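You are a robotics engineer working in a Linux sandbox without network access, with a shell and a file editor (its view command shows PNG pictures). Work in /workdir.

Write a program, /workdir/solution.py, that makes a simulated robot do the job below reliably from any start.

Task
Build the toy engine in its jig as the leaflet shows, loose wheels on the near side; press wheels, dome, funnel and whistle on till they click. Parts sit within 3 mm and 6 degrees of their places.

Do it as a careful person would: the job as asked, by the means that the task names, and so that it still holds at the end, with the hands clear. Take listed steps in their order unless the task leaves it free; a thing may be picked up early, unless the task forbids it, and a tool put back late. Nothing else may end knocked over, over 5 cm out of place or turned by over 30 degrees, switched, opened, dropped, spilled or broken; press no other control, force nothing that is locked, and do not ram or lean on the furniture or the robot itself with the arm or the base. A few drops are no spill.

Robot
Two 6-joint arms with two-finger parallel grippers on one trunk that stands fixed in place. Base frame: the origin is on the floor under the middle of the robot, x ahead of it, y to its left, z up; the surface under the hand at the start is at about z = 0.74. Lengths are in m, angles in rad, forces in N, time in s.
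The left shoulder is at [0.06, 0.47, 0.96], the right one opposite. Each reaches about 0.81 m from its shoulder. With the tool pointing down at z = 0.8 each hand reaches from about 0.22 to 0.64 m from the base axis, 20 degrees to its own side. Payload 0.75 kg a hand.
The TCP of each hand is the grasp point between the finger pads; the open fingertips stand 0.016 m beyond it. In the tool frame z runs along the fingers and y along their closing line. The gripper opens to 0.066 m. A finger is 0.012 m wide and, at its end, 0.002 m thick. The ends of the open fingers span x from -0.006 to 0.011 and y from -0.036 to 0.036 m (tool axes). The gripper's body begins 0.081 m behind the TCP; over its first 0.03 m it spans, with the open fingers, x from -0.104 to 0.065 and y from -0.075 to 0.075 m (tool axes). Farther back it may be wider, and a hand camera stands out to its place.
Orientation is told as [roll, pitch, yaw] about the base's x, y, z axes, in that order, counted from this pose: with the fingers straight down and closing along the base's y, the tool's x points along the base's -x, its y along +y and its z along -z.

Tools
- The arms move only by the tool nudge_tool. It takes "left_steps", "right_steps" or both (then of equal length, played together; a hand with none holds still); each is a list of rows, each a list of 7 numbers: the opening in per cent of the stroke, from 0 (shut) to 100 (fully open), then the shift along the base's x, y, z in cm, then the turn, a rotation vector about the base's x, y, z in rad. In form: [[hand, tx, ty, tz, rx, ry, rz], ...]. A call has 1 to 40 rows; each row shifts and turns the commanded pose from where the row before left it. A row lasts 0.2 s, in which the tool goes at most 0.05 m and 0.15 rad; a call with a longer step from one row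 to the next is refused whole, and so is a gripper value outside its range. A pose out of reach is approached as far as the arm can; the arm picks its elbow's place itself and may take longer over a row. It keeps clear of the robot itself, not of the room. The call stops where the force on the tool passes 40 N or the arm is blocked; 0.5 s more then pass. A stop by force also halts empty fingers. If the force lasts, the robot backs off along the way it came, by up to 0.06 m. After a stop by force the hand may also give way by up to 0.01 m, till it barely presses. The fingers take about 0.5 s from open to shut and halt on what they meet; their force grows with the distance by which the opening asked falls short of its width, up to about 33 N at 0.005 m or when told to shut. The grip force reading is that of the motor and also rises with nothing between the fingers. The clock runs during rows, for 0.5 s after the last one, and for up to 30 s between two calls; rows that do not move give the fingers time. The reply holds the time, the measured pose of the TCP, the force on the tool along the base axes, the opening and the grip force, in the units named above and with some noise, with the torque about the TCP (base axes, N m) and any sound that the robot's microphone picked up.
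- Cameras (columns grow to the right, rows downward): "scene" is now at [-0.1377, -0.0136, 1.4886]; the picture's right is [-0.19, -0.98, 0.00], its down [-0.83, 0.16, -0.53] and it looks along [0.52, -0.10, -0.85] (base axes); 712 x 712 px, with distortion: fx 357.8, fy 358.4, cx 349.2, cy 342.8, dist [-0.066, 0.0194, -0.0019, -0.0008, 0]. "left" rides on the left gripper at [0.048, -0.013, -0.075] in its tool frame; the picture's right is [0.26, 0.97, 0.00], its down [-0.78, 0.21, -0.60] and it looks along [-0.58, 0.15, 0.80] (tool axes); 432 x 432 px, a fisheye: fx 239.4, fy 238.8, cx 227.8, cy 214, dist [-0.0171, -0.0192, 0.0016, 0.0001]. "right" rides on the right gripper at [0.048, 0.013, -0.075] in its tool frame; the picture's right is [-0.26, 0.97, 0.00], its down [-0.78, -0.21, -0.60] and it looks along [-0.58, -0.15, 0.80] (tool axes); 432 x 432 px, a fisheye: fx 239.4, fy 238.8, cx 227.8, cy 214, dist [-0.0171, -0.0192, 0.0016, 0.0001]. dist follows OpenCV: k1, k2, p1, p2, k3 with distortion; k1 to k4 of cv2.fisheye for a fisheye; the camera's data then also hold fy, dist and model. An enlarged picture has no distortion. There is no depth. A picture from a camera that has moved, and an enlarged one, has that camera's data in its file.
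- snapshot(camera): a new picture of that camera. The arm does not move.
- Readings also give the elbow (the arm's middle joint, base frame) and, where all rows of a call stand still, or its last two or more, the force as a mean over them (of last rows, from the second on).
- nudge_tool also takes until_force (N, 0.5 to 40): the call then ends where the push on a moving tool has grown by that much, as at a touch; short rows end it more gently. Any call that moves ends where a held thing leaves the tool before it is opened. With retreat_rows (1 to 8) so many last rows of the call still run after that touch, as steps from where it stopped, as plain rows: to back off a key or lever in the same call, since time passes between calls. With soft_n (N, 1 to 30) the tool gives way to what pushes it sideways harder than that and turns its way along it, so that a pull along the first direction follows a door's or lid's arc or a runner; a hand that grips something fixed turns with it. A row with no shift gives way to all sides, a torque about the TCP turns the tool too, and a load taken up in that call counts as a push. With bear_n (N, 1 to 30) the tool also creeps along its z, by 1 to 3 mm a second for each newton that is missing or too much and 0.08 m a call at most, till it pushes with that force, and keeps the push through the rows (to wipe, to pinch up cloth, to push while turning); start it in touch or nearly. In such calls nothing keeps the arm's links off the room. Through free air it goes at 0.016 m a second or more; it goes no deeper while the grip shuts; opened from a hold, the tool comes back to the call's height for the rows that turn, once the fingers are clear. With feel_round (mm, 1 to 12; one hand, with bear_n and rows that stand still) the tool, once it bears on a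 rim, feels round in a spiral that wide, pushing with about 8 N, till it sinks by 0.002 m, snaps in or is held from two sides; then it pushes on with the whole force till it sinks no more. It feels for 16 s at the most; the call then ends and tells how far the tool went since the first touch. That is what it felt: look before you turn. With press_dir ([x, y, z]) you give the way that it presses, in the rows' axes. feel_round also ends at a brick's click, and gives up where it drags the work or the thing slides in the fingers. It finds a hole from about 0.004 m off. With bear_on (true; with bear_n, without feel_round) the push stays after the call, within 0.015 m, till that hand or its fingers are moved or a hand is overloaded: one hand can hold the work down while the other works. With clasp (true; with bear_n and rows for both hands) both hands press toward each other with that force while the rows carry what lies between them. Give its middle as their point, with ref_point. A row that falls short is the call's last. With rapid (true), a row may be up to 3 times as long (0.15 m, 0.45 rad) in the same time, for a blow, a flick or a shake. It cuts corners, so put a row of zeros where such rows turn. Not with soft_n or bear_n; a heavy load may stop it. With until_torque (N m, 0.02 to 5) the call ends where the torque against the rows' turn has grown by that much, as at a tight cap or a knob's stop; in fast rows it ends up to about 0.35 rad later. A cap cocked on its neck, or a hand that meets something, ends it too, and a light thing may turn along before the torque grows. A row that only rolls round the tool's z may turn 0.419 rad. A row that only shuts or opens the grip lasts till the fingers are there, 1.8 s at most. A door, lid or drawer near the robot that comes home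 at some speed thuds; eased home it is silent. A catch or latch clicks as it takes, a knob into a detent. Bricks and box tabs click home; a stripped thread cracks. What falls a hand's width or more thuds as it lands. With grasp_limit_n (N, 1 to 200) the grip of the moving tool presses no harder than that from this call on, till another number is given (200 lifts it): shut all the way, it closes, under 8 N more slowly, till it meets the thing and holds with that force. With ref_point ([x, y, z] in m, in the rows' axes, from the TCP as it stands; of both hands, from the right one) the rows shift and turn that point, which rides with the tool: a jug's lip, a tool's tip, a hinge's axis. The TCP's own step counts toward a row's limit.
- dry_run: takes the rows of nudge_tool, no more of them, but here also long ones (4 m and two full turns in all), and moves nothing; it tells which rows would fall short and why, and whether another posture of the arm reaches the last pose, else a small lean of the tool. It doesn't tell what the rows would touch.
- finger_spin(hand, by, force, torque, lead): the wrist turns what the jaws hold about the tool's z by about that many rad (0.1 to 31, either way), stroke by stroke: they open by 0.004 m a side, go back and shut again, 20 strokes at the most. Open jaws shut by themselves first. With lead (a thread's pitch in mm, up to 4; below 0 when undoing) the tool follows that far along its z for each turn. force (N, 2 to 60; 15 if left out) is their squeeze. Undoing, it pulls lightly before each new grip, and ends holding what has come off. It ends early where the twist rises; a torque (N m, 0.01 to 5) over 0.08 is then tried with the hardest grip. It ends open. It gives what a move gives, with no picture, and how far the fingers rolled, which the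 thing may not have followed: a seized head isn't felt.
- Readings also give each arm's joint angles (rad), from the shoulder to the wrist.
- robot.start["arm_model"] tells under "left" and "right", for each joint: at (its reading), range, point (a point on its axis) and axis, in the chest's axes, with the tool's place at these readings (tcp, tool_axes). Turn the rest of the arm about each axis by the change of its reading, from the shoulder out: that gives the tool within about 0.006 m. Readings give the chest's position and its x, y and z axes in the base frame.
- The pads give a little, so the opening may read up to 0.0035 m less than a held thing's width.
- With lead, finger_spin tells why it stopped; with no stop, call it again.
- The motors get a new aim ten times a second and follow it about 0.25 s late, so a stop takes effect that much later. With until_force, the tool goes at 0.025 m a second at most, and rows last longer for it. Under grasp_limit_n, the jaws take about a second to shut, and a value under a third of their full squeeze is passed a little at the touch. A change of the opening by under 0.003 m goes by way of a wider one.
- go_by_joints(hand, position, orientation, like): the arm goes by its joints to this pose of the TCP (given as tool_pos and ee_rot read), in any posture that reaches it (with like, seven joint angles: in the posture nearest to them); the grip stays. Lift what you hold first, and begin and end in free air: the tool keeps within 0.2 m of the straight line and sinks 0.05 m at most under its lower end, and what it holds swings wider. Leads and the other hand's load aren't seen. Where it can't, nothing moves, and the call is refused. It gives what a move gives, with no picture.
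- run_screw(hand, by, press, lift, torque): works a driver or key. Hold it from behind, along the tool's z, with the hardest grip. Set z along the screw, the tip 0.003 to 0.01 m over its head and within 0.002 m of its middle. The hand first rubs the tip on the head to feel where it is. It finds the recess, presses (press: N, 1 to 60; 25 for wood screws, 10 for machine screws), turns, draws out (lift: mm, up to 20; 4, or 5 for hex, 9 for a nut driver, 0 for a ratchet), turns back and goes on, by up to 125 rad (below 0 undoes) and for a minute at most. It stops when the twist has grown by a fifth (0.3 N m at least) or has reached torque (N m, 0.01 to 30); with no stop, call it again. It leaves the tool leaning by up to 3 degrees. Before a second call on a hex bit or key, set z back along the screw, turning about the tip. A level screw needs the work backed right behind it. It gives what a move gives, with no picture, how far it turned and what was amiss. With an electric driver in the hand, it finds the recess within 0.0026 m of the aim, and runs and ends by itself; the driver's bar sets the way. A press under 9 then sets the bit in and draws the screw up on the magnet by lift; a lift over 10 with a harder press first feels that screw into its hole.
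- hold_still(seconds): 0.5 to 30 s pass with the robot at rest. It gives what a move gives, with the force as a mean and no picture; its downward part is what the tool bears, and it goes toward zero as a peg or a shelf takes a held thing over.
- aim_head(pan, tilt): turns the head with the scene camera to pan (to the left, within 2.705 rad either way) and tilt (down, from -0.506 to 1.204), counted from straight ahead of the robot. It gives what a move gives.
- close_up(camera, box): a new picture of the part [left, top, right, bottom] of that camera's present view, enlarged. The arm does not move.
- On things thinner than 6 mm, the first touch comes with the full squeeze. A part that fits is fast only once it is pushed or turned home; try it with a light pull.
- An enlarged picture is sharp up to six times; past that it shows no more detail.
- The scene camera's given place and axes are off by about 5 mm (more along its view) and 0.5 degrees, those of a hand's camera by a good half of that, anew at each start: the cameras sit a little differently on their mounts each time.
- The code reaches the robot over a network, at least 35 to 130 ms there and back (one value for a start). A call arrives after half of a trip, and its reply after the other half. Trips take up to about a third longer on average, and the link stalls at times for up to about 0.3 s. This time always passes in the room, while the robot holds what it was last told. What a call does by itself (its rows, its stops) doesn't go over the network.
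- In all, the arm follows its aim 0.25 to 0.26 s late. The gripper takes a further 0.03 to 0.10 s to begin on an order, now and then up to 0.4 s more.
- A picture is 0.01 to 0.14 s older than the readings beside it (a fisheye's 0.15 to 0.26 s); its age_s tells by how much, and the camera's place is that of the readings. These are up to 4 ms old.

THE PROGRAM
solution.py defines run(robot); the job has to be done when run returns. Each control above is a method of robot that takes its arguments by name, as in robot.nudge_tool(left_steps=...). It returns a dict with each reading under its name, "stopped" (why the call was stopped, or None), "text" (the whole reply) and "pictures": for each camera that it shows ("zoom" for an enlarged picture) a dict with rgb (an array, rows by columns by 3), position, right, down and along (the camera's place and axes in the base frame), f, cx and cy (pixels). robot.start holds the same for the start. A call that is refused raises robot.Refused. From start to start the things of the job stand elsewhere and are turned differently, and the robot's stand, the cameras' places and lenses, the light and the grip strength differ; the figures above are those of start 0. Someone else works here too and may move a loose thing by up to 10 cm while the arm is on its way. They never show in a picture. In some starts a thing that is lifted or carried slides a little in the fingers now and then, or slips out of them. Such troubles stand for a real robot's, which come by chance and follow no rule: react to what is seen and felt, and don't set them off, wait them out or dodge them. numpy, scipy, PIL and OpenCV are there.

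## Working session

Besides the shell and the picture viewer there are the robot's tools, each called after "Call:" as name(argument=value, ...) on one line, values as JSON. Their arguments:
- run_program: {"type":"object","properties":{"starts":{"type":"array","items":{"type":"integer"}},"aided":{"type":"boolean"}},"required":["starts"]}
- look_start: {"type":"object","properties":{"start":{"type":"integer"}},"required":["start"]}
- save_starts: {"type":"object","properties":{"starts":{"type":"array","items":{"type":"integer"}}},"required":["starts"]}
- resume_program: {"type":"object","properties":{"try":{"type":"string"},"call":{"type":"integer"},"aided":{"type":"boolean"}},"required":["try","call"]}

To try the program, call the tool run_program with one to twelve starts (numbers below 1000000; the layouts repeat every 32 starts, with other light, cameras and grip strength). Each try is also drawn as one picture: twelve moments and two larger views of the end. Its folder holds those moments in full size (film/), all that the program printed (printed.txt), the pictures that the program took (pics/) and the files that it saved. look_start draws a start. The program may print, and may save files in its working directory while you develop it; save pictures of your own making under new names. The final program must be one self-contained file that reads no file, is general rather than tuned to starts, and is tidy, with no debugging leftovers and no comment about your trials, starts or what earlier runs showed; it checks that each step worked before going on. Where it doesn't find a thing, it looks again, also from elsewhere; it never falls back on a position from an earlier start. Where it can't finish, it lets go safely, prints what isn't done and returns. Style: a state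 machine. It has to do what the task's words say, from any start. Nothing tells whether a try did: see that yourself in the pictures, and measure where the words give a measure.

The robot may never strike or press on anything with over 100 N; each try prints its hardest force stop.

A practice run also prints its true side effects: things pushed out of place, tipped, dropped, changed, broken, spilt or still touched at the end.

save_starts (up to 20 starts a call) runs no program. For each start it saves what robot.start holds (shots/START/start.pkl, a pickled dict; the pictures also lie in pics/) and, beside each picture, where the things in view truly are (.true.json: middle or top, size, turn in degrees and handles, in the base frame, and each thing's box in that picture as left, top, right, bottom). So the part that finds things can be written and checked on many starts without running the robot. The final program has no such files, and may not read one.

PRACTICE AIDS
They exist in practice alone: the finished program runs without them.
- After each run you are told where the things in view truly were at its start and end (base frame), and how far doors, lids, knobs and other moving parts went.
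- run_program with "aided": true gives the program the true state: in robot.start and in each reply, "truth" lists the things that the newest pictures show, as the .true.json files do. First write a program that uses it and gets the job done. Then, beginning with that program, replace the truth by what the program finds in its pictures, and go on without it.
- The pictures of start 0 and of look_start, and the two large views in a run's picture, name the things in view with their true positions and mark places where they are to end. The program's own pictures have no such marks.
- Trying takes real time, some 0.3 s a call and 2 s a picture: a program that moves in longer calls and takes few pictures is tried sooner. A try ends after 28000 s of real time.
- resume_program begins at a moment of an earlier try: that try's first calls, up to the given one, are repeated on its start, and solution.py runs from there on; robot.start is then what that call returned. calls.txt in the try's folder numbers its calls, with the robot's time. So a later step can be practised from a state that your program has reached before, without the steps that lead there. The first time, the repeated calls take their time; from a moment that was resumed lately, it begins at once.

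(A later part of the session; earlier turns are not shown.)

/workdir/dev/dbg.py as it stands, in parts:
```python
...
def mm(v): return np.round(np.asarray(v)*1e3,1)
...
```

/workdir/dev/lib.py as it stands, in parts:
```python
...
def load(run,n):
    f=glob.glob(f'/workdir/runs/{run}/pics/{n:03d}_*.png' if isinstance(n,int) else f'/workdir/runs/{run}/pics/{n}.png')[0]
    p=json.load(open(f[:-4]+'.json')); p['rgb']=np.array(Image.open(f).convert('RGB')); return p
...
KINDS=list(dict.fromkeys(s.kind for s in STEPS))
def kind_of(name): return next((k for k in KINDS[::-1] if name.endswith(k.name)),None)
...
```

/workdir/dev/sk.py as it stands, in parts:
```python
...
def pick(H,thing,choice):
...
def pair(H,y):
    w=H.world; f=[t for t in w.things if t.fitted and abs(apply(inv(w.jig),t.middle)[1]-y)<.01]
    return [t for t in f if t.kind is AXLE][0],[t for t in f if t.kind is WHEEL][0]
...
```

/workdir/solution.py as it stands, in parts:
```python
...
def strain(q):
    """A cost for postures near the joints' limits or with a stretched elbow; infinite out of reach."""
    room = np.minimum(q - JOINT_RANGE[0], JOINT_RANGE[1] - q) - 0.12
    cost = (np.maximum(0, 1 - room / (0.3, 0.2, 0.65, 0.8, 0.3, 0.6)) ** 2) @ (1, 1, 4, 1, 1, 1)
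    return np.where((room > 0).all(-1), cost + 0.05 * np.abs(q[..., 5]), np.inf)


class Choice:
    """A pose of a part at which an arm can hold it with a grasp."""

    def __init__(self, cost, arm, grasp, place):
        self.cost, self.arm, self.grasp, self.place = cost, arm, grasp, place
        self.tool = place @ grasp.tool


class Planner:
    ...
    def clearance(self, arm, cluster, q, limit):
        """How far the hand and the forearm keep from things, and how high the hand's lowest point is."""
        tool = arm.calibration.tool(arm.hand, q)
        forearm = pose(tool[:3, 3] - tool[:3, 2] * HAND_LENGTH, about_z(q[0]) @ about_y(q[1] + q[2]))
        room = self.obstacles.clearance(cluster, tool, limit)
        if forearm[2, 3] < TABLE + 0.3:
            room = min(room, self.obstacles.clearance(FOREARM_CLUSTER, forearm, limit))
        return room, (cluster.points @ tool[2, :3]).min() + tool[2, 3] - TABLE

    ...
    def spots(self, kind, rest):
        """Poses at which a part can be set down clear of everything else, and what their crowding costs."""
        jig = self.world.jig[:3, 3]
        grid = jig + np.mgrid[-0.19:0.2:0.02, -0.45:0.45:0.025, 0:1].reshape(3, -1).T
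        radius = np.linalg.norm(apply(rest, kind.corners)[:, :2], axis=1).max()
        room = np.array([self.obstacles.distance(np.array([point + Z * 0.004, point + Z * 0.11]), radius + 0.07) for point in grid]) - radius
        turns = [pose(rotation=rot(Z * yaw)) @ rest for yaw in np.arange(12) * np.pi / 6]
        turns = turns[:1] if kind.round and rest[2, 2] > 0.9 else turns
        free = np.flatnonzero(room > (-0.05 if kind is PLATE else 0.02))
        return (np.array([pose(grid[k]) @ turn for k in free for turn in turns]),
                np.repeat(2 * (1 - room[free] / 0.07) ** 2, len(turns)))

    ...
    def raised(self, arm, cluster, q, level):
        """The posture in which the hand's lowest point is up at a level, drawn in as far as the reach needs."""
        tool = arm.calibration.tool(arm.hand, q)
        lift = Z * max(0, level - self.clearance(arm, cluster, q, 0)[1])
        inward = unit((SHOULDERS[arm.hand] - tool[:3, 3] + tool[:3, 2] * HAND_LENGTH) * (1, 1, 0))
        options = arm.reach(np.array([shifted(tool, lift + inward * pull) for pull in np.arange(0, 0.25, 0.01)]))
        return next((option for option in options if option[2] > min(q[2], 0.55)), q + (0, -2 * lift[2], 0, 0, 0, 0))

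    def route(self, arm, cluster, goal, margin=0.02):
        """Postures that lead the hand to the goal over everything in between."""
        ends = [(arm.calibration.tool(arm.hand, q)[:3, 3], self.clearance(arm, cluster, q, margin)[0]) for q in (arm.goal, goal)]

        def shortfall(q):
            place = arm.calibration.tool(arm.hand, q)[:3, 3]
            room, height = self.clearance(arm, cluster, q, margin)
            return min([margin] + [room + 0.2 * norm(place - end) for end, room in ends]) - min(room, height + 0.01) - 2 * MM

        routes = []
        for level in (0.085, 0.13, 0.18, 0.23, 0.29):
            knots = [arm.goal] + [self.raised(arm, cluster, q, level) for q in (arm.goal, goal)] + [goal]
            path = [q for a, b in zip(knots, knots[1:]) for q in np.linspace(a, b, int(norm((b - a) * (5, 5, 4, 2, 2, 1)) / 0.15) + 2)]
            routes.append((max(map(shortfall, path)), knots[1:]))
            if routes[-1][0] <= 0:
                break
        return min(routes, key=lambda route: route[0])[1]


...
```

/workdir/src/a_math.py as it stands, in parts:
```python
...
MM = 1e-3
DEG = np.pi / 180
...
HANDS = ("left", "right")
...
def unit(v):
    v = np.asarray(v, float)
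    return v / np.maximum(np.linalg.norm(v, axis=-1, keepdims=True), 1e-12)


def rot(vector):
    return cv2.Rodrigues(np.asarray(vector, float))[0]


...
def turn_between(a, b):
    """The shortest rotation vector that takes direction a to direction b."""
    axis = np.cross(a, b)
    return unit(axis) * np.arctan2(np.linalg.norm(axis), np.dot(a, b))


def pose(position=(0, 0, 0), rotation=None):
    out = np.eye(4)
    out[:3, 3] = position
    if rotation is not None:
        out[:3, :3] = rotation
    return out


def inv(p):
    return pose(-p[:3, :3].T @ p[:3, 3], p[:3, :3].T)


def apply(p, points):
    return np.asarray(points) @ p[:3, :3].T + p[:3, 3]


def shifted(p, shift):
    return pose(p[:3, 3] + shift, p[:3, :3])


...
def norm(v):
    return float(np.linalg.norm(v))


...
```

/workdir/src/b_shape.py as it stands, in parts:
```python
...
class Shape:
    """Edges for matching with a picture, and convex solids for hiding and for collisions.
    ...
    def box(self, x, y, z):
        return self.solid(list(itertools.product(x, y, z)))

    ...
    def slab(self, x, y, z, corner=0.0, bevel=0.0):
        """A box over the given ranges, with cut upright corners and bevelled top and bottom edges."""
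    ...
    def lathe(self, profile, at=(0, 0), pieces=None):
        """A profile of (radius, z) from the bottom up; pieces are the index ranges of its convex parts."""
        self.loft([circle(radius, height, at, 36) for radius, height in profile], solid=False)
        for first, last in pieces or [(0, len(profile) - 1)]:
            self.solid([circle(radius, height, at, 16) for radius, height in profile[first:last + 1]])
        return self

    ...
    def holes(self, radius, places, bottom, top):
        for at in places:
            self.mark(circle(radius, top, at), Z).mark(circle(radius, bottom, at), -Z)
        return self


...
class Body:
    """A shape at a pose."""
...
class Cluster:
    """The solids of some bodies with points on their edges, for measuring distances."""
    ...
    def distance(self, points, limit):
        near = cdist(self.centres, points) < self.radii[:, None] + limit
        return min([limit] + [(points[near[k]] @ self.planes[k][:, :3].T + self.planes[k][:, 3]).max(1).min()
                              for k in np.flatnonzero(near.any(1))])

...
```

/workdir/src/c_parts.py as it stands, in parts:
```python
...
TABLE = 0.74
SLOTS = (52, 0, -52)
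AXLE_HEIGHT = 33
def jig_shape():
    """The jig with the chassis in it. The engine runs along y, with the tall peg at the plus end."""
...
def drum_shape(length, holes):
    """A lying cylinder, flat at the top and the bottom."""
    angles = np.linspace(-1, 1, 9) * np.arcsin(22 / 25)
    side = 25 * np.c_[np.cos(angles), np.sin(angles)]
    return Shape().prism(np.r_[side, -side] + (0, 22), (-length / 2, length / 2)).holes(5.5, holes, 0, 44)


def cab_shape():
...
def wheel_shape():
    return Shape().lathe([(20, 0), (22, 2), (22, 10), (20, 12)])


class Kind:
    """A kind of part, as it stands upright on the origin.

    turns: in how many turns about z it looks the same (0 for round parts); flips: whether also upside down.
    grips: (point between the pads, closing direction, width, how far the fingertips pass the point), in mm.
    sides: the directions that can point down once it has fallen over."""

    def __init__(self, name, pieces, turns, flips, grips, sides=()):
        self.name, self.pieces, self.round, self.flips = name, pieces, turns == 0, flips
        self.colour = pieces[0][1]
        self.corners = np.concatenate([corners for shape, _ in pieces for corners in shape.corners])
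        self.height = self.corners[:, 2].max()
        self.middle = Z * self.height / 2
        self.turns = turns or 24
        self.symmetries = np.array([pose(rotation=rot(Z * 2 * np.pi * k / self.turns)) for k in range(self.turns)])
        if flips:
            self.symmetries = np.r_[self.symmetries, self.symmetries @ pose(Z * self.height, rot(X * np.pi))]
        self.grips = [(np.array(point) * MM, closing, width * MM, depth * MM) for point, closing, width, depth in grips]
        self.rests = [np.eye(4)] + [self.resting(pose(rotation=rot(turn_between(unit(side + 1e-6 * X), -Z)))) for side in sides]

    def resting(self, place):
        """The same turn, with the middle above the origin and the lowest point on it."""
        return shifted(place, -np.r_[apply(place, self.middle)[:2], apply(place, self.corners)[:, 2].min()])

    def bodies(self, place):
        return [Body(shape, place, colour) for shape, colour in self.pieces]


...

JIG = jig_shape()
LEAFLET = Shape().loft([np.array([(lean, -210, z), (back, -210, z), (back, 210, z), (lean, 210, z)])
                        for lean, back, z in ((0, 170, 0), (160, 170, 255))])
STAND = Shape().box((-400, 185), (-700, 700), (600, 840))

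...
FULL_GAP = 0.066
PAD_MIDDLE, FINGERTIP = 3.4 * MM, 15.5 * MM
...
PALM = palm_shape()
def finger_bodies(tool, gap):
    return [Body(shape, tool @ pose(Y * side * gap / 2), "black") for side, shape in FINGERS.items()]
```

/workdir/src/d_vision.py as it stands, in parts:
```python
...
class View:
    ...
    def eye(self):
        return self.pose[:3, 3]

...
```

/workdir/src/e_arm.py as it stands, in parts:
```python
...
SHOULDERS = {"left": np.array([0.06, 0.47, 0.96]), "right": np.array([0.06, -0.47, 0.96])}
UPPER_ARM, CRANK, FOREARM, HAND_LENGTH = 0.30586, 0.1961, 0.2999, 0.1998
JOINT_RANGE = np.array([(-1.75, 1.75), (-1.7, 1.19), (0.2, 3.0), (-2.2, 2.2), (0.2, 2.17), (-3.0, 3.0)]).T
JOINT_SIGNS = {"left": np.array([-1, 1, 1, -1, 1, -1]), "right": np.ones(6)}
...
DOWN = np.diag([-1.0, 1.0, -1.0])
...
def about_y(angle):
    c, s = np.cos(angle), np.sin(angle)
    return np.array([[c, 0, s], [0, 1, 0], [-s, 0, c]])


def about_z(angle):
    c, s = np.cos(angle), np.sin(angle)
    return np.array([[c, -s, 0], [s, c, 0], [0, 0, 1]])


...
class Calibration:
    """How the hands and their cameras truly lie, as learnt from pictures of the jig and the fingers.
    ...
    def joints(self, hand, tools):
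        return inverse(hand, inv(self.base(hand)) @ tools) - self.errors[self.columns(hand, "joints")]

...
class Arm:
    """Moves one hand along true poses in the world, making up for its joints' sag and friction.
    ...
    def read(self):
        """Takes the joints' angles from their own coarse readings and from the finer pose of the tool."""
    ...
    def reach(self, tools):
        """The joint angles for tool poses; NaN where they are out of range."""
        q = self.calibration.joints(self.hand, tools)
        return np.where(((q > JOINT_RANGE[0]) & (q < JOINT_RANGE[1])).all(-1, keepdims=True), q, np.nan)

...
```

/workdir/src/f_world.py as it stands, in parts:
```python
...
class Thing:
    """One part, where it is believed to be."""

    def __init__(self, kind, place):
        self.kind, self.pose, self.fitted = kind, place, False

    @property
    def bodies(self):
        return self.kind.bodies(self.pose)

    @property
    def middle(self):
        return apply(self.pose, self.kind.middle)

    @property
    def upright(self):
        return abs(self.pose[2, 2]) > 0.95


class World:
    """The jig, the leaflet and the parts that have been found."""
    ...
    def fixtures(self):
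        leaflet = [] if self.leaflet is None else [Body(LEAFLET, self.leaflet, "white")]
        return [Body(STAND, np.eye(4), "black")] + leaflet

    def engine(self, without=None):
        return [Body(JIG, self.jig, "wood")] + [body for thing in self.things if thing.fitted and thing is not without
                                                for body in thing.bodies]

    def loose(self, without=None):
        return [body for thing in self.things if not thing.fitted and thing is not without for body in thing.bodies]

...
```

```bash
cd /workdir && cp -r src tmp/src_old && python3 - <<'EOF'
import re
s=open('src/c_parts.py').read()
a=s.index('class Kind:'); b=s.index('JIG = jig_shape()')
new='''class Grip:
    """Where the pads can close on a part, in mm: on a point that the fingertips pass by depth.

    A band of two heights in place of the point's z lets the fingertips go down to the band's far end."""

    def __init__(self, point, closing, width, depth, cost=0.0):
        self.across, self.band = np.array(point[:2]) * MM, np.atleast_1d(point[2]) * MM
        self.closing, self.width, self.depth, self.cost = closing, width * MM, depth * MM, cost

    def point(self, lean):
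        below = self.depth * abs(np.cos(lean)) + 5.5 * MM * abs(np.sin(lean))
        if len(self.band) == 1 or abs(np.cos(lean)) < 0.3:
            return np.r_[self.across, self.band.mean()]
        return np.r_[self.across, self.band[0] + below if np.cos(lean) > 0 else self.band[1] - below]


class Kind:
    """A kind of part, as it stands upright on the origin.

    turns: in how many turns about z it looks the same (0 for round parts); flips: whether also upside down.
    sides: the directions that can point down once it has fallen over."""

    def __init__(self, name, pieces, turns, flips, grips, sides):
        self.name, self.pieces, self.round, self.flips, self.grips = name, pieces, turns == 0, flips, grips
        self.colour = pieces[0][1]
        self.corners = np.concatenate([corners for shape, _ in pieces for corners in shape.corners])
        self.height = self.corners[:, 2].max()
        self.middle = Z * self.height / 2
        self.turns = turns or 24
        self.symmetries = np.array([pose(rotation=rot(Z * 2 * np.pi * k / self.turns)) for k in range(self.turns)])
        if flips:
            self.symmetries = np.r_[self.symmetries, self.symmetries @ pose(Z * self.height, rot(X * np.pi))]
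        self.rests = [np.eye(4)] + [self.resting(pose(rotation=rot(turn_between(unit(side + 1e-6 * X), -Z)))) for side in sides]

    def resting(self, place):
        """The same turn, with the middle above the origin and the lowest point on it."""
        return shifted(place, -np.r_[apply(place, self.middle)[:2], apply(place, self.corners)[:, 2].min()])

    def bodies(self, place):
        return [Body(shape, place, colour) for shape, colour in self.pieces]


def drum_grips(offsets):
    return [Grip((x, 0, 22), rot(X * roll * DEG) @ Y, 50, 8, (x / 45) ** 2 + abs(roll) / 60) for x in offsets for roll in (0, 18, -18)]


AXLE = Kind("axle", [(wheel_shape(), "red"),
                     (Shape().lathe([(5, 11), (5, 54), (4, 54.01), (4, 65), (3, 66)], pieces=[(0, 1), (2, 4)]), "wood")],
            0, False, [Grip((0, 0, 62.5), Y, 8, 4), Grip((0, 0, 40), Y, 10, 5)], [X + 0.32 * Z])
WHEEL = Kind("wheel", [(wheel_shape().holes(9.5, [(0, 0)], 0, 12).holes(5, [(0, 0)], 0, 12), "red")],
             0, False, [Grip((0, 0, (2.5, 9.5)), Y, 44, 4)], [X, Z])
KEEPER = Kind("keeper", [(Shape().slab((-7.4, 7.4), (-19.8, 19.8), (0, 18.8), corner=0.6, bevel=0.6), "walnut")], 2, True,
              [Grip((0, 0, (11, 19)), Y, 39.6, 2), Grip((0, 0, 10), Y, 39.6, 3), Grip((0, 0, 10), X, 14.8, 3)]
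              + [Grip((0, y, (11, 19)), X, 14.8, 2, abs(y) / 40) for y in (0, 12, -12)], [X, Y])
BEAM = Kind("buffer beam", [(Shape().slab((-8, 8), (-29, 29), (0, 19.6), corner=1.5).holes(4.4, [(0, 0)], 0, 19.6), "yellow")], 2, True,
            [Grip((0, 0, 10), Y, 58, 3)] + [Grip((0, y, 10), X, 16, 2, abs(y) / 25) for y in (0, 26, -26)], [X, Y])
PLATE = Kind("footplate", [(Shape().slab((-120, 120), (-29, 29), (0, 10), corner=3)
                            .holes(5.5, [(x, 0) for x in (-78, -26, 26, 78)], 0, 10), "walnut")], 2, True,
             [Grip((x, 0, (2, 8)), Y, 58, 3, (x / 40) ** 2) for x in (0, 20, -20, 40, -40, 65, -65, 95, -95)], [Y])
BOILER = Kind("boiler", [(drum_shape(102, [(-26, 0), (26, 0)]), "green")], 2, True, drum_grips((0, 20, -20, 38, -38)), [X, Y])
SMOKEBOX = Kind("smokebox", [(drum_shape(52, [(0, 0)]), "black")], 2, True, drum_grips((0,)) + [Grip((0, 0, 26), X, 52, 3)], [X, Y])
CAB = Kind("cab", [(cab_shape(), "blue")], 4, False, [Grip((0, 0, z), Y, 52, 3) for z in (33, 52)], [X, Z])
ROOF = Kind("roof", [(Shape().lathe([(29, 0), (29, 6), (12, 10)]).holes(5.5, [(0, 0)], 0, 10), "white")],
            0, False, [Grip((0, 0, (1.6, 7)), Y, 58, 3)], [X, Z])
WHISTLE = Kind("whistle", [(Shape().lathe([(9.8, 0), (9.8, 13), (5, 15), (5, 19), (7.5, 21), (7.5, 22), (3, 27)],
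                                          pieces=[(0, 2), (3, 6)]), "red")],
               0, False, [Grip((0, 0, (2.5, 12)), Y, 19.6, 4)], [X])
DOME = Kind("dome", [(Shape().lathe([(14, 0), (14, 12), (13.2, 15.5), (11.6, 18.7), (9.2, 21.4), (5, 23.4), (1, 24)]), "yellow")],
            0, False, [Grip((0, 0, (2.5, 13)), Y, 28, 4)], [X, Z])
FUNNEL = Kind("funnel", [(Shape().lathe([(11.5, 0), (11.2, 11), (10, 24), (16.8, 38), (16.8, 42)], pieces=[(0, 2), (2, 4)]), "black")],
              0, False, [Grip((0, 0, 39), Y, 33.6, 5), Grip((0, 0, (3, 14)), Y, 23, 4)], [X - 0.14 * Z, Z])
CAPS = (DOME, FUNNEL, WHISTLE)


class Step:
    """One part's place in the jig's frame, in mm, with its turn in quarters.

    catches: how far from that place it meets a peg or a rim on its way in; it is let go short of it."""

    def __init__(self, kind, position, turn, catches, short=0):
        self.kind, self.place = kind, pose(np.array(position) * MM, rot(turn * np.pi / 2))
        self.catches, self.short, self.entry = np.array(catches) * MM, short * MM, -X if kind is WHEEL else Z
        self.y = self.place[1, 3]

    def __str__(self):
        return f"the {self.kind.name} at {self.y / MM:+.0f} mm"


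STEPS = ([Step(AXLE, (32, y, AXLE_HEIGHT), -Y, [30]) for y in SLOTS]
         + [Step(WHEEL, (-22, y, AXLE_HEIGHT), -Y, [12]) for y in sorted(SLOTS, key=abs)]
         + [Step(KEEPER, (0, y, 39), Z, [19], short=9.5) for y in SLOTS]
         + [Step(BEAM, (0, y, 38), Z, [20, 15]) for y in (110.5, -110.5)]
         + [Step(PLATE, (0, 0, 58), Z, [96, 64.2, 39.6]), Step(BOILER, (0, 0, 68), Z, [54.2, 29.6]),
            Step(SMOKEBOX, (0, -78, 68), Z, [54.2, 44]), Step(CAB, (0, 78, 68), Z, [86, 44]), Step(ROOF, (0, 78, 134), Z, [20]),
            Step(DOME, (0, -26, 112), Z, [10.2]), Step(FUNNEL, (0, -78, 112), Z, [10.2]), Step(WHISTLE, (0, 78, 144), Z, [10])])

'''
open('src/c_parts.py','w').write(s[:a]+new+s[b:])
EOF
cat > src/g_plan.py <<'EOF'
# ----------------------------------------------------------------------------- planning

PARKING = {hand: pose((0.25, side * 0.55, 1.12), DOWN) for hand, side in zip(HANDS, (1, -1))}
LEANS = (0, 12, 24, 30, 36, 45, 54, 63, 78, 90, 102, 117, 126, 135, 145, 160, 180)
BACK = pose(-Z * 0.03)
LIFT = 0.04
FOREARM_CLUSTER = Cluster([Body(Shape().box((-35, 35), (-35, 35), (-300, 0)), np.eye(4))])


def hand_bodies(tool, gap):
    return finger_bodies(tool, gap) + [Body(PALM, tool)]


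@functools.cache
def hand_cluster(gap_in_mm):
    return Cluster(hand_bodies(np.eye(4), gap_in_mm * MM))


HAND_CORNERS = np.concatenate([apply(body.pose, corners) for body in hand_bodies(np.eye(4), 0.05) for corners in body.shape.corners])
HAND_CORNERS = HAND_CORNERS[ConvexHull(HAND_CORNERS).vertices]


class Grasp:
    """Where the hand is in a part's frame, how wide it is on its way there, and how wide once it lets go."""

    def __init__(self, tool, width, opening, lean=0.0, cost=0.0):
        self.tool, self.width, self.opening, self.lean, self.cost = tool, width, opening, lean, cost
        self.release = min(opening, max(width + 4 * MM, opening - 7 * MM))

    def slid(self, tool):
        return Grasp(tool, self.width, self.opening, self.lean, self.cost)


@functools.cache
def grasps_of(kind):
    """The part's grips at every lean about the closing line at which only the pads touch it."""
    part, grasps = Cluster(kind.bodies(np.eye(4))), []
    leans = sorted({side * lean for lean in LEANS for side in (1, -1) if lean < (110 if kind.flips else 180)} | {0 if kind.flips else 180})
    for grip, lean in itertools.product(kind.grips, np.radians(leans)):
        along = rot(grip.closing * lean) @ unit(grip.closing * grip.closing[2] - Z)
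        turn = np.c_[np.cross(grip.closing, along), grip.closing, along]
        tool = pose(grip.point(lean) - turn @ (PAD_MIDDLE, 0, FINGERTIP - grip.depth), turn)

        def clear(gap, back):
            return part.clearance(hand_cluster(round(gap / MM)), tool @ pose(-Z * back), 0.01) > 2 * MM

        openings = np.minimum(grip.width + np.array([11, 18, 25]) * MM, FULL_GAP)
        opening = next((gap for gap in openings if all(clear(gap - 3 * MM, back) for back in (0.008, 0.018, 0.03))), None)
        if opening and clear(grip.width + 5 * MM, 0):
            grasps.append(Grasp(tool, grip.width, opening, lean, grip.cost))
    return grasps


def strain(q):
    """A cost for postures near the joints' limits or with a stretched elbow; infinite out of reach."""
    room = np.minimum(q - JOINT_RANGE[0], JOINT_RANGE[1] - q) - (0.12, 0.12, 0.27, 0.12, 0.12, 0.12)
    cost = (np.maximum(0, 1 - room / (0.3, 0.2, 0.5, 0.8, 0.3, 0.6)) ** 2) @ (1, 1, 4, 1, 1, 1)
    return np.where((room > 0).all(-1), cost + 0.05 * np.abs(q[..., 5]), np.inf)


def posture_costs(arm, tools, lift):
    """What poses of the hand cost on a bare table, if it also has to get to where the lift takes it."""
    lean = np.arccos(np.clip(-tools[..., 2, 2], -1, 1))
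    height = (tools[..., 2, :3] @ HAND_CORNERS.T).min(-1) + tools[..., 2, 3] - TABLE
    possible, costs = (lean < 72 * DEG) & (height > 1.1 * MM), np.full(lean.shape, np.inf)
    tools = tools[possible]
    costs[possible] = np.maximum(strain(arm.reach(tools)), 0.5 * strain(arm.reach(pose(lift) @ tools)))
    return costs + (lean / 0.8) ** 2


class Choice:
    """A pose of a part at which an arm can hold it with a grasp."""

    def __init__(self, cost, arm, grasp, place):
        self.cost, self.arm, self.grasp, self.place = cost, arm, grasp, place
        self.tool = place @ grasp.tool


class Options:
    """The ways to hold a part at one of some poses, by pairs of an arm and a grasp.

    Each pair has a cheap lower bound on its cost; its clearance is only worked out when asked for."""

    def __init__(self, planner, pairs, places, lift, fitting):
        self.planner, self.pairs, self.places, self.lift, self.fitting = planner, pairs, places, lift, fitting
        self.costs = np.array([posture_costs(arm, places @ grasp.tool, lift) + grasp.cost / 2 for arm, grasp in pairs])
        self.bounds, self.choices = self.costs.min(1), {}

    def sweep(self, choice):
        """The hand's gap and its poses at the part, on its way back, and on its way in from the side."""
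        tools = [choice.tool, choice.tool @ BACK] + ([] if self.lift[2] else [shifted(choice.tool, self.lift)])
        return choice.grasp.release if self.fitting else choice.grasp.opening, tools

    def best(self, k):
        if k not in self.choices:
            (arm, grasp), best = self.pairs[k], Choice(np.inf, *self.pairs[k], self.places[0])
            for i in np.argsort(self.costs[k]):
                if self.costs[k, i] >= best.cost:
                    break
                choice = Choice(self.costs[k, i], arm, grasp, self.places[i])
                choice.cost += self.planner.crowding(arm, *self.sweep(choice))
                best = min(best, choice, key=lambda option: option.cost)
            self.choices[k] = best
        return self.choices[k]

    def ranked(self, count, extra=0.0):
        """The best few choices, each with its cost plus the extra one of its pair."""
        found, extra = [], np.broadcast_to(extra, self.bounds.shape)
        for k in np.argsort(self.bounds + extra):
            if self.bounds[k] + extra[k] >= (found[count - 1][0] if len(found) >= count else np.inf):
                break
            if np.isfinite(self.best(k).cost):
                found = sorted(found + [(self.best(k).cost + extra[k], k)])
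        return [self.best(k) for _, k in found[:count]]


class Plan:
    """A part is to be picked and then either fitted, for a step, or set down."""

    def __init__(self, cost, thing, pick, put, step=None):
        self.cost, self.thing, self.pick, self.put, self.step = cost, thing, pick, put, step


def cheapest(options):
    return min((option for option in options if option and np.isfinite(option.cost)), key=lambda option: option.cost, default=None)


class Planner:
    """Chooses grasps, places and ways among some bodies that stand on the table."""

    def __init__(self, world, arms, bodies):
        self.world, self.arms, self.obstacles = world, arms, Cluster(bodies)

    def clearance(self, arm, cluster, q, limit):
        """How far the hand and the forearm keep from things, and how high the hand's lowest point is."""
        tool = arm.calibration.tool(arm.hand, q)
        forearm = pose(tool[:3, 3] - tool[:3, 2] * HAND_LENGTH, about_z(q[0]) @ about_y(q[1] + q[2]))
        room = self.obstacles.clearance(cluster, tool, limit)
        if forearm[2, 3] < TABLE + 0.3:
            room = min(room, self.obstacles.clearance(FOREARM_CLUSTER, forearm, limit))
        return room, (cluster.points @ tool[2, :3]).min() + tool[2, 3] - TABLE

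    def crowding(self, arm, gap, tools):
        """What it costs that things come near the hand in these poses; infinite if they touch."""
        room = 0.01
        for q in arm.reach(np.array(tools)):
            room = self.clearance(arm, hand_cluster(round(gap / MM)), q, room)[0] if np.isfinite(q).all() else 0
            if room < 0.8 * MM:
                return np.inf
        return 3 * (1 - room / 0.01) ** 3

    def pairs(self, kind):
        return list(itertools.product(self.arms, grasps_of(kind)))

    def picks(self, pairs, kind, place):
        return Options(self, pairs, place @ kind.symmetries, Z * LIFT, False)

    def fits(self, pairs, step):
        places = pose(Z * step.short) @ self.world.jig @ step.place @ step.kind.symmetries
        options = Options(self, pairs, places, step.entry * (step.catches[0] + 0.012 - step.short), True)
        if step.kind is WHEEL:
            options.bounds += [0 if 20 * DEG < grasp.lean < 40 * DEG else np.inf for _, grasp in pairs]
        return options

    def spots(self, kind, rest):
        """Poses at which a part can be set down clear of everything else, and what their crowding costs."""
        grid = self.world.jig[:3, 3] + np.mgrid[-0.26:0.2:0.02, -0.45:0.46:0.025, 0:1].reshape(3, -1).T
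        radius = np.linalg.norm(apply(rest, kind.corners)[:, :2], axis=1).max()
        room = np.array([self.obstacles.distance(np.array([point + Z * 0.004, point + Z * 0.11]), radius + 0.07) for point in grid]) - radius
        turns = [pose(rotation=rot(Z * yaw)) @ rest for yaw in np.arange(12) * np.pi / 6]
        turns = turns[:1] if kind.round and abs(rest[2, 2]) > 0.99 else turns
        free = np.flatnonzero((room > (-0.07 if kind is PLATE else 0.018)) & (grid[:, 0] > 0.25))
        free = free[::len(free) * len(turns) // 2500 + 1]
        return (np.array([pose(grid[k]) @ turn for k in free for turn in turns]).reshape(-1, 4, 4),
                np.repeat(2 * (1 - room[free].clip(0) / 0.07) ** 2, len(turns)))

    def relay(self, thing, picks, onward, rest):
        """A plan that sets the part down in a rest, where one of the onward choices can take it from."""
        kind = thing.kind
        spots, crowding = self.spots(kind, rest)
        trials = pose(self.world.jig[:3, 3]) @ rest @ kind.symmetries
        heights = [(trials @ grasp.tool)[:, 2] for _, grasp in picks.pairs]
        suits = [((row[:, :3] @ HAND_CORNERS.T).min(1) + row[:, 3] > TABLE + 1.1 * MM) & (row[:, 2] < -0.3) for row in heights]
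        leans = [np.where(suit, (np.arccos(-row[:, 2].clip(-1, 1)) / 0.8) ** 2, np.inf).min() for row, suit in zip(heights, suits)]
        legs = [picks.ranked(10, leans)] + ([onward] if onward else [])
        if not legs[0] or not len(spots):
            return None
        places = spots[:, None] @ kind.symmetries
        bounds = [np.array([end.cost + posture_costs(end.arm, places @ end.grasp.tool, Z * LIFT).min(1) for end in leg]) for leg in legs]
        totals, part, best = crowding + sum(bound.min(0) for bound in bounds), Cluster(kind.bodies(np.eye(4))), None
        roomy = (k for k in np.argsort(totals) if np.isfinite(totals[k]) and self.obstacles.clearance(part, spots[k], 0.02) > 0.014)
        for k in itertools.islice(roomy, 50):
            if best and totals[k] > best.cost - 0.1:
                break
            ways = [cheapest(Plan(leg[i].cost + at.cost, thing, leg[i], at) for i in np.argsort(bound[:, k])[:2]
                             for at in self.picks([(leg[i].arm, leg[i].grasp)], kind, spots[k]).ranked(1))
                    for leg, bound in zip(legs, bounds)]
            if all(ways):
                best = cheapest([best, Plan(crowding[k] + sum(way.cost for way in ways), thing, ways[0].pick, ways[0].put)])
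        return best

    def options(self, thing, step):
        pairs = self.pairs(thing.kind)
        return self.picks(pairs, thing.kind, thing.pose), self.fits(pairs, step)

    def direct(self, thing, step, picks, fits):
        """The best plan that fits the part with the grasp that picks it."""
        best = None
        for k in np.argsort(picks.bounds + fits.bounds):
            if picks.bounds[k] + fits.bounds[k] >= (best.cost if best else np.inf):
                break
            if np.isfinite(picks.best(k).cost):
                best = cheapest([best, Plan(picks.best(k).cost + fits.best(k).cost, thing, picks.best(k), fits.best(k), step)])
        return best

    def plan(self, thing, step, patience):
        """Fits the part, or sets it down on the way to that if this is cheaper by more than the patience."""
        kind, (picks, fits) = thing.kind, self.options(thing, step)
        best, onward = self.direct(thing, step, picks, fits), fits.ranked(6)
        if not onward or not picks.ranked(1) or best and best.cost < picks.ranked(1)[0].cost + onward[0].cost + patience + 1:
            return best
        rests = [rest for rest in kind.rests[1:] if not thing.upright and abs(rest[2, 2] - thing.pose[2, 2]) > 0.5]
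        for rest, targets in [(rest, onward) for rest in kind.rests[:1] + rests] + [(rest, []) for rest in kind.rests[:1] + rests]:
            relay = None if best and not targets else self.relay(thing, picks, targets, rest)
            if relay:
                relay.cost += patience + (0 if targets else 10)
                return cheapest([best, relay])
        return best

    def pinches(self, step):
        """The best way to pinch a wheelset: one fingertip on top of the far wheel, the other at the near hub."""
        choices = []
        for arm, lean, side in itertools.product(self.arms, np.arange(-35, 36, 5) * DEG, (1, -1)):
            turn = rot(X * lean) @ rot(-Y * 19.5 * DEG) @ rot(Z * side * np.pi / 2) @ DOWN
            tip = np.array([PAD_MIDDLE, np.sign(turn[0, 1]) * FULL_GAP / 2, FINGERTIP])
            tread = self.world.jig @ pose((0.025, step.y, AXLE_HEIGHT * MM), rot(X * lean)) @ pose(Z * 0.022)
            tool = pose(tread[:3, 3] - self.world.jig[:3, :3] @ turn @ tip, self.world.jig[:3, :3] @ turn)
            cost = posture_costs(arm, tool[None], tread[:3, 2] * 0.03)[0] + (lean / 0.6) ** 2
            if np.isfinite(cost):
                cost += self.crowding(arm, FULL_GAP, [tool, shifted(tool, tread[:3, 2] * 0.025)])
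                choices.append(Choice(cost, arm, Grasp(inv(tread) @ tool, FULL_GAP, FULL_GAP), tread))
        return cheapest(choices)

    def raised(self, arm, cluster, q, level):
        """The posture in which the hand's lowest point is up at a level, drawn in as far as the reach needs."""
        tool = arm.calibration.tool(arm.hand, q)
        lift = Z * max(0, level - self.clearance(arm, cluster, q, 0)[1])
        inward = unit((SHOULDERS[arm.hand] - tool[:3, 3] + tool[:3, 2] * HAND_LENGTH) * (1, 1, 0))
        options = arm.reach(np.array([shifted(tool, lift + inward * pull) for pull in np.arange(0, 0.25, 0.01)]))
        return next((option for option in options if option[2] > min(q[2], 0.55)), q + (0, -2 * lift[2], 0, 0, 0, 0))

    def route(self, arm, cluster, goal, margin):
        """Postures that lead the hand to the goal over everything in between."""
        ends = [(arm.calibration.tool(arm.hand, q)[:3, 3], self.clearance(arm, cluster, q, margin)[0]) for q in (arm.goal, goal)]

        def shortfall(q):
            place = arm.calibration.tool(arm.hand, q)[:3, 3]
            room, height = self.clearance(arm, cluster, q, margin)
            return min([margin] + [room + 0.2 * norm(place - end) for end, room in ends]) - min(room, height + 0.01) - 2 * MM

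        routes = []
        for level in (0.085, 0.13, 0.18, 0.23, 0.29):
            knots = [arm.goal] + [self.raised(arm, cluster, q, level) for q in (arm.goal, goal)] + [goal]
            path = [q for a, b in zip(knots, knots[1:]) for q in np.linspace(a, b, int(norm((b - a) * (5, 5, 4, 2, 2, 1)) / 0.15) + 2)]
            routes.append((max(map(shortfall, path)), knots[1:]))
            if routes[-1][0] <= 0:
                break
        return min(routes, key=lambda route: route[0])[1]


def plan_step(world, arms, step):
    """The next thing to do for a step: fit a part, bring one into reach, or clear away what is in the way."""
    things = [thing for thing in world.things if thing.kind is step.kind and not thing.step]
    planners = {thing: Planner(world, arms, world.bodies(thing)) for thing in things}
    best = cheapest(planner.direct(thing, step, *planner.options(thing, step)) for thing, planner in planners.items())
    if not best or best.cost > 5:
        best = cheapest(planner.plan(thing, step, 2 + 3 * thing.relays) for thing, planner in planners.items())
    if best:
        return best
    bare = Planner(world, arms, world.fixtures() + world.engine())
    for thing, planner in planners.items():
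        for crowded, free in zip(planner.options(thing, step), bare.options(thing, step)):
            for choice in [] if crowded.ranked(1) else free.ranked(1):
                if plan := plan_clearing(world, arms, thing, *free.sweep(choice)):
                    return plan
    return None


def plan_clearing(world, arms, spared, gap, tools):
    """A plan that takes a loose part out of the way of the hand in these poses."""
    hand = [body for tool in tools for body in hand_bodies(tool, gap)]
    cluster = Cluster(hand)
    for thing in world.things:
        if not thing.step and thing is not spared and cluster.clearance(Cluster(thing.bodies), np.eye(4), 0.01) < 3 * MM:
            planner = Planner(world, arms, world.bodies(thing))
            picks = planner.picks(planner.pairs(thing.kind), thing.kind, thing.pose)
            shadow = [Body(body.shape, shifted(body.pose, -Z * drop)) for body in hand for drop in (0, 0.04)]
            shadow.append(Body(APRON, world.jig))
            if plan := Planner(world, arms, world.bodies(thing) + shadow).relay(thing, picks, [], thing.kind.rests[0]):
                return plan
    return None


EOF
python3 - <<'EOF'
s=open('/workdir/src/c_parts.py').read()
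s=s.replace('''STAND = Shape()''','''APRON = Shape().box((-160, 60), (-110, 110), (0, 30))
STAND = Shape()''')
open('/workdir/src/c_parts.py','w').write(s)
s=open('/workdir/src/f_world.py').read()
s=s.replace('''    """One part, where it is believed to be."""

    def __init__(self, kind, place):
        self.kind, self.pose, self.fitted = kind, place, False
''','''    """One part, where it is believed to be; once it is on the engine, with the step that put it there."""

    def __init__(self, kind, place):
        self.kind, self.pose, self.step, self.clicked, self.relays = kind, place, None, False, 0
''').replace('thing.fitted','thing.step').replace("return abs(self.pose[2, 2]) > 0.95","return (abs(self.pose[2, 2]) if self.kind.flips else self.pose[2, 2]) > 0.95")
open('/workdir/src/f_world.py','w').write(s)
EOF
cat > dev/plan_test.py <<'EOF'
exec(open('/workdir/dev/lib.py').read())
def layouts():
    S,W=pickle.load(open('/workdir/tmp/col.pkl','rb')); W=dict(W)
    for f in sorted(glob.glob('/workdir/runs/*/world.pkl')): W[int(f.split('/')[-2].split('start')[1])%32]=pickle.load(open(f,'rb'))
    return W
def fake_arms(jig):
    cal=Calibration(jig[:3,3]); arms=[]
    for h in HANDS:
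        a=Arm.__new__(Arm); a.hand=h; a.calibration=cal; a.q=a.goal=a.reach(PARKING[h]); arms.append(a)
    return arms
def world_of(st):
    W=layouts(); w=World(W[st][0]); w.leaflet=W[st][1]; w.things=[Thing(kind_of(n),p) for n,p in W[st][2]]; return w
def lean(c): return round(np.degrees(np.arccos(-c.tool[2,2])))
def why(w,arms,t,step):
    picks,fits=Planner(w,arms,w.bodies(t)).options(t,step)
    return f'[at {t.middle[:2]} picks {np.isfinite(picks.bounds).sum()}/{len(picks.ranked(3))} fits {np.isfinite(fits.bounds).sum()}/{len(fits.ranked(3))}]'
def simulate(w,arms):
    out=[]
    for step in STEPS:
        if step.kind is KEEPER and step.y>0:
            for s in STEPS[3:6]:
                c=Planner(w,arms,w.fixtures()+w.loose()+[b for t in w.things if t.step and t.step.y!=s.y for b in t.bodies]+[Body(JIG,w.jig)]).pinches(s)
                out.append('PINCH NOPLAN' if c is None else f'pinch {c.arm.hand[0]}{lean(c)} {c.cost:.1f}')
        for n in range(5):
            c=[t for t in w.things if t.kind is step.kind and not t.step]
            if not c: out.append(step.kind.name+' none'); break
            p=plan_step(w,arms,step)
            if p is None or n==4: t=c[0]; out.append(f'{step} NOPLAN '+why(w,arms,t,step)); t.step=step; t.pose=w.jig@step.place; break
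            t=p.thing
            out.append(f'{t.kind.name[:3]} {p.pick.arm.hand[0]}{lean(p.pick)}>{lean(p.put)} {p.pick.cost:.1f}+{p.put.cost:.1f}'+('' if p.step else ' REL' if t.kind is step.kind else ' CLEAR'))
            if p.step: t.step=step; t.pose=w.jig@step.place; break
            t.pose=p.put.place; t.relays+=1
    return out
if __name__=='__main__':
  t0=time.time(); print({k.name:len(grasps_of(k)) for k in KINDS},'%.1fs'%(time.time()-t0))
  for st in map(int,sys.argv[1:]):
    w=world_of(st); arms=fake_arms(w.jig); t0=time.time(); out=simulate(w,arms)
    print(st,w.jig[:2,3],'%.0fs'%(time.time()-t0),'rel',sum('REL' in o for o in out),'clear',sum('CLEAR' in o for o in out),'; '.join(o for o in out if 'NOPLAN' in o or 'none' in o or max(map(float,__import__('re').findall(r'\d+\.\d',o)))>3.5) if os.environ.get('Q') else '; '.join(out),flush=True)
EOF
mv src/h_skills.py tmp/h_skills_old.py; python3 dev/plan_test.py 0 & python3 dev/plan_test.py 1; wait
```

```text
{'axle': 44, 'wheel': 32, 'keeper': 126, 'buffer beam': 84, 'footplate': 130, 'boiler': 283, 'smokebox': 84, 'cab': 64, 'roof': 32, 'dome': 32, 'funnel': 54, 'whistle': 32} 2.9s
1 [ 0.53 -0.  ] 21s rel 3 clear 0 axl l45>45 1.0+1.7; axl l54>39 1.4+1.6; axl r54>36 2.3+1.3; whe l36>55 0.7+2.4; whe l36>55 0.7+2.9; the wheel at -52 mm NOPLAN [at [0.65 0.07] picks 0/0 fits 4/2]; pinch l28 2.1; pinch l19 2.8; pinch r20 1.4; kee l24>24 0.4+2.4; kee l36>36 1.0+3.7; kee l12>12 0.1+0.1 REL; kee r30>30 0.5+1.3; buf l12>12 0.2+0.7; the buffer beam at -110 mm NOPLAN [at [0.59 0.05] picks 0/0 fits 58/3]; foo r30>30 1.1+2.1; boi r30>30 0.7+1.3; smo r24>24 0.3+0.5; cab r0>0 0.0+0.0 REL; cab l30>30 0.5+0.6; roo r36>36 1.6+0.7 REL; roo l24>24 0.3+0.9; dom r24>24 0.3+1.8; fun r24>24 0.4+0.3; whi r45>45 1.1+3.2
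{'axle': 44, 'wheel': 32, 'keeper': 126, 'buffer beam': 84, 'footplate': 130, 'boiler': 283, 'smokebox': 84, 'cab': 64, 'roof': 32, 'dome': 32, 'funnel': 54, 'whistle': 32} 3.0s
0 [ 0.48 -0.2 ] 40s rel 5 clear 0 axl r45>45 1.8+1.8; axl l0>0 0.0+0.0 REL; axl r54>38 1.4+1.5; axl l45>45 1.7+1.1 REL; axl r54>38 1.4+1.5; whe l0>0 0.0+0.0 REL; whe r36>55 0.7+2.2; whe l24>24 0.7+0.4 REL; whe r36>55 0.7+2.6; the wheel at -52 mm NOPLAN [at [ 0.57 -0.02] picks 5/0 fits 3/1]; pinch r19 0.9; pinch r20 1.2; pinch r19 1.0; kee r12>12 0.2+1.0; kee r24>24 1.8+0.9; kee r36>36 1.7+1.4; buf r0>0 0.0+0.0 REL; buf r45>45 1.5+3.7; buf r24>24 0.4+0.4; the footplate at +0 mm NOPLAN [at [ 0.63 -0.19] picks 0/0 fits 112/3]; boi r12>12 0.2+0.1; smo r0>0 0.1+0.1; cab r12>12 0.1+0.2; roo r0>0 0.1+0.5; dom r12>12 0.2+0.9; fun r0>0 0.0+0.0; whi r24>24 0.4+1.5
```

```bash
cd /workdir && cat > tmp/t.py <<'EOF'
__name__='x'
exec(open('/workdir/dev/plan_test.py').read())
w=world_of(1); arms=fake_arms(w.jig); a=arms[0]
t=[t for t in w.things if t.kind is WHEEL and t.middle[0]>.64][0]; print(t.pose[:3,3],t.pose[2,2])
for g in grasps_of(WHEEL):
    if abs(g.lean)<1.2 and abs(g.lean)>.5:
        tools=t.pose@WHEEL.symmetries@g.tool; q=a.calibration.joints('left',tools); k=np.nanargmax(q[:,2]) if np.isfinite(q[:,2]).any() else 0
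        h=(tools[...,2,:3]@HAND_CORNERS.T).min(-1)+tools[...,2,3]-TABLE
        print(round(g.lean/DEG),q[k],mm(h[k]),strain(q[k]),np.isfinite(strain(a.reach(tools))).sum(),np.isfinite(strain(a.reach(pose(Z*.04)@tools))).sum())
EOF
python3 tmp/t.py; python3 - <<'EOF'
import pickle
d=pickle.load(open('/workdir/shots/0/start.pkl','rb'))
for j in d['arm_model']['left']['joints'] if 'joints' in d['arm_model']['left'] else d['arm_model']['left']: print(j)
EOF
```

```text
[0.65 0.07 0.74] 1.0
-63 [-0.6   1.11  1.16  2.98  0.23 -3.  ] -8.7 inf 0 1
-54 [-0.6   1.1   1.07  0.77  0.05 -0.79] 2.8 inf 0 1
-45 [-0.6   1.12  0.91  0.09  0.32 -0.11] 2.8 inf 0 2
-36 [-0.6   1.22  0.64  0.04  0.66 -0.06] 2.7 inf 0 0
-30 [-0.68   nan   nan   nan   nan   nan] 2.7 inf 0 0
30 [-0.59  1.34  0.37  0.02  0.91  3.1 ] 2.8 inf 0 0
36 [-0.6   1.19  0.71  0.04  0.61  3.08] 2.8 inf 0 0
45 [-0.6   1.11  0.95  0.1   0.29  3.02] 2.9 inf 0 2
54 [-0.6   1.09  1.09  1.25  0.03  1.86] -14.2 inf 0 1
63 [-0.6   1.11  1.17  2.99  0.25  0.13] -37.2 inf 0 1
at
range
point
axis
slides
tcp
tool_axes
```

```bash
cd /workdir && python3 - <<'EOF'
import pickle
d=pickle.load(open('/workdir/shots/0/start.pkl','rb'))
m=d['arm_model']['left']
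for k in ('at','range','axis','slides'): print(k,m[k])
print(d['text'][-900:])
EOF
grep -h "joints allow" runs/*/printed.txt runs/*/o.txt | sort | uniq -c | sort -rn | head -5 | cut -c1-400; grep -l "out of reach" runs/*/o.txt
```

```text
at [0.93986, 0.44576, 0.00017, 1.19189, 0.00087, 1.52105, 0.93462]
range [[-3.05433, 3.05433], [-1.81514, 1.22173], [0.0, 0.0], [0.03491, 3.10669], [-3.05433, 3.05433], [-1.8326, 2.19911], [-3.05433, 3.05433]]
axis [[0.0, 0.0, -1.0], [0.8075, 0.5899, 0.0], [0.0, 0.0, 0.0], [0.8075, 0.5899, 0.0], [-0.5886, 0.8056, 0.0668], [0.8074, 0.59, -0.0008], [0.0108, -0.0134, 0.9999]]
slides [False, False, False, False, False, False, False]
clock: 0.0
left_tool_pos: [0.3426, 0.0831, 0.9853]
left_ee_rot: [0.014, 0.011, -0.005]
left_force: [0.0, -0.4, 0.0]
left_ft_torque: [0.01, -0.01, 0.01]
left_finger_gap: 0.0657
left_gripper_force: 0.0
left_joint angles: [0.939, 0.445, 0.0, 1.192, 0.0, 1.522, 0.935]
left_elbow: [0.1698, 0.3221, 1.206]
right_tool_pos: [0.4084, -0.2514, 1.02]
right_ee_rot: [-0.005, 0.014, 0.004]
right_force: [-1.0, -0.4, 0.2]
right_ft_torque: [0.0, -0.06, 0.01]
right_finger_gap: 0.0659
right_gripper_force: 0.0
right_joint angles: [0.56, 0.19, 0.0, 1.459, 0.003, 1.506, 0.555]
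right_elbow: [0.1596, -0.4094, 1.244]
chest position: [0.0, 0.0001, 0.96]
chest axes: [[1.0, -0.0002, 0.0], [0.0002, 1.0, 0.0], [0.0, 0.0, 1.0]]
head pan, tilt: [-0.194, 1.016]
      6 left joints allow a turn about the tool's z of: [5.236, -0.698]
      2 left joints allow a turn about the tool's z of: [2.793, -0.698]
      1 right joints allow a turn about the tool's z of: [3.142, -2.967]
      1 left joints allow a turn about the tool's z of: [3.491, -2.443]
      1 left joints allow a turn about the tool's z of: [2.618, -0.698]
runs/026_start5/o.txt
```

```bash
cd /workdir && python3 - <<'EOF'
s=open('/workdir/src/g_plan.py').read()
s=s.replace('''    room = np.minimum(q - JOINT_RANGE[0], JOINT_RANGE[1] - q) - (0.12, 0.12, 0.27, 0.12, 0.12, 0.12)
    cost = (np.maximum(0, 1 - room / (0.3, 0.2, 0.5, 0.8, 0.3, 0.6)) ** 2) @ (1, 1, 4, 1, 1, 1)''','''    room = np.minimum(q - JOINT_RANGE[0], JOINT_RANGE[1] - q) - (0.12, 0.025, 0.27, 0.12, 0.1, 0.12)
    cost = (np.maximum(0, 1 - room / (0.3, 0.12, 0.5, 0.8, 0.35, 0.6)) ** 2) @ (1, 1, 4, 1, 1.5, 1)''')
open('/workdir/src/g_plan.py','w').write(s)
s=open('/workdir/src/e_arm.py').read()
s=s.replace("(-1.7, 1.19), (0.2, 3.0), (-2.2, 2.2), (0.2, 2.17)","(-1.7, 1.21), (0.2, 3.0), (-2.2, 2.2), (0.13, 2.17)")
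open('/workdir/src/e_arm.py','w').write(s)
EOF
(Q=1 python3 dev/plan_test.py 0 2 4 6 8 10 12 14 > tmp/a.txt & Q=1 python3 dev/plan_test.py 1 3 5 7 9 11 13 15 > tmp/b.txt; wait); cat tmp/a.txt tmp/b.txt
```

```text
{'axle': 44, 'wheel': 32, 'keeper': 126, 'buffer beam': 84, 'footplate': 130, 'boiler': 283, 'smokebox': 84, 'cab': 64, 'roof': 32, 'dome': 32, 'funnel': 54, 'whistle': 32} 1.7s
0 [ 0.48 -0.2 ] 17s rel 4 clear 0 whe r36>65 0.6+4.2; the footplate at +0 mm NOPLAN [at [ 0.63 -0.19] picks 0/0 fits 116/3]
2 [0.43 0.05] 18s rel 2 clear 0 
4 [ 0.44 -0.15] 17s rel 3 clear 0 whe r36>54 0.8+4.3
6 [ 0.48 -0.  ] 19s rel 0 clear 0 whe l36>54 0.7+4.1; kee l45>45 1.3+4.2; the buffer beam at -110 mm NOPLAN [at [ 0.56 -0.01] picks 5/0 fits 60/3]; the boiler at +0 mm NOPLAN [at [ 0.65 -0.03] picks 0/0 fits 311/3]
8 [ 0.44 -0.05] 16s rel 1 clear 0 buffer beam none; funnel none
10 [ 0.48 -0.09] 23s rel 3 clear 0 axl l45>60 1.0+3.8; whe r36>54 0.7+3.6; the buffer beam at -110 mm NOPLAN [at [0.62 0.  ] picks 3/0 fits 59/3]; the boiler at +0 mm NOPLAN [at [ 0.65 -0.1 ] picks 0/0 fits 279/3]
12 [ 0.49 -0.01] 21s rel 3 clear 0 whe l36>54 0.6+4.6; the dome at -26 mm NOPLAN [at [0.56 0.02] picks 14/0 fits 26/3]
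14 [ 0.49 -0.11] 14s rel 2 clear 0 whe l24>67 0.3+4.4; the wheel at -52 mm NOPLAN [at [ 0.59 -0.06] picks 7/0 fits 3/2]
{'axle': 44, 'wheel': 32, 'keeper': 126, 'buffer beam': 84, 'footplate': 130, 'boiler': 283, 'smokebox': 84, 'cab': 64, 'roof': 32, 'dome': 32, 'funnel': 54, 'whistle': 32} 1.8s
1 [ 0.53 -0.  ] 14s rel 2 clear 0 the wheel at -52 mm NOPLAN [at [0.65 0.07] picks 3/0 fits 5/2]; the buffer beam at -110 mm NOPLAN [at [0.59 0.05] picks 4/0 fits 60/3]
3 [ 0.54 -0.04] 14s rel 3 clear 0 the buffer beam at -110 mm NOPLAN [at [ 0.61 -0.04] picks 0/0 fits 60/3]; cab r63>63 2.5+4.2
5 [0.42 0.06] 16s rel 1 clear 0 
7 [0.48 0.1 ] 18s rel 2 clear 0 whe l36>54 0.6+3.7
9 [ 0.43 -0.11] 30s rel 5 clear 1 whe r36>54 0.7+3.8
11 [0.44 0.05] 18s rel 1 clear 0 
13 [ 0.43 -0.05] 18s rel 3 clear 0 
15 [ 0.48 -0.  ] 18s rel 2 clear 0 whe l36>54 0.6+3.9; the cab at +78 mm NOPLAN [at [ 0.56 -0.04] picks 27/0 fits 39/3]
```

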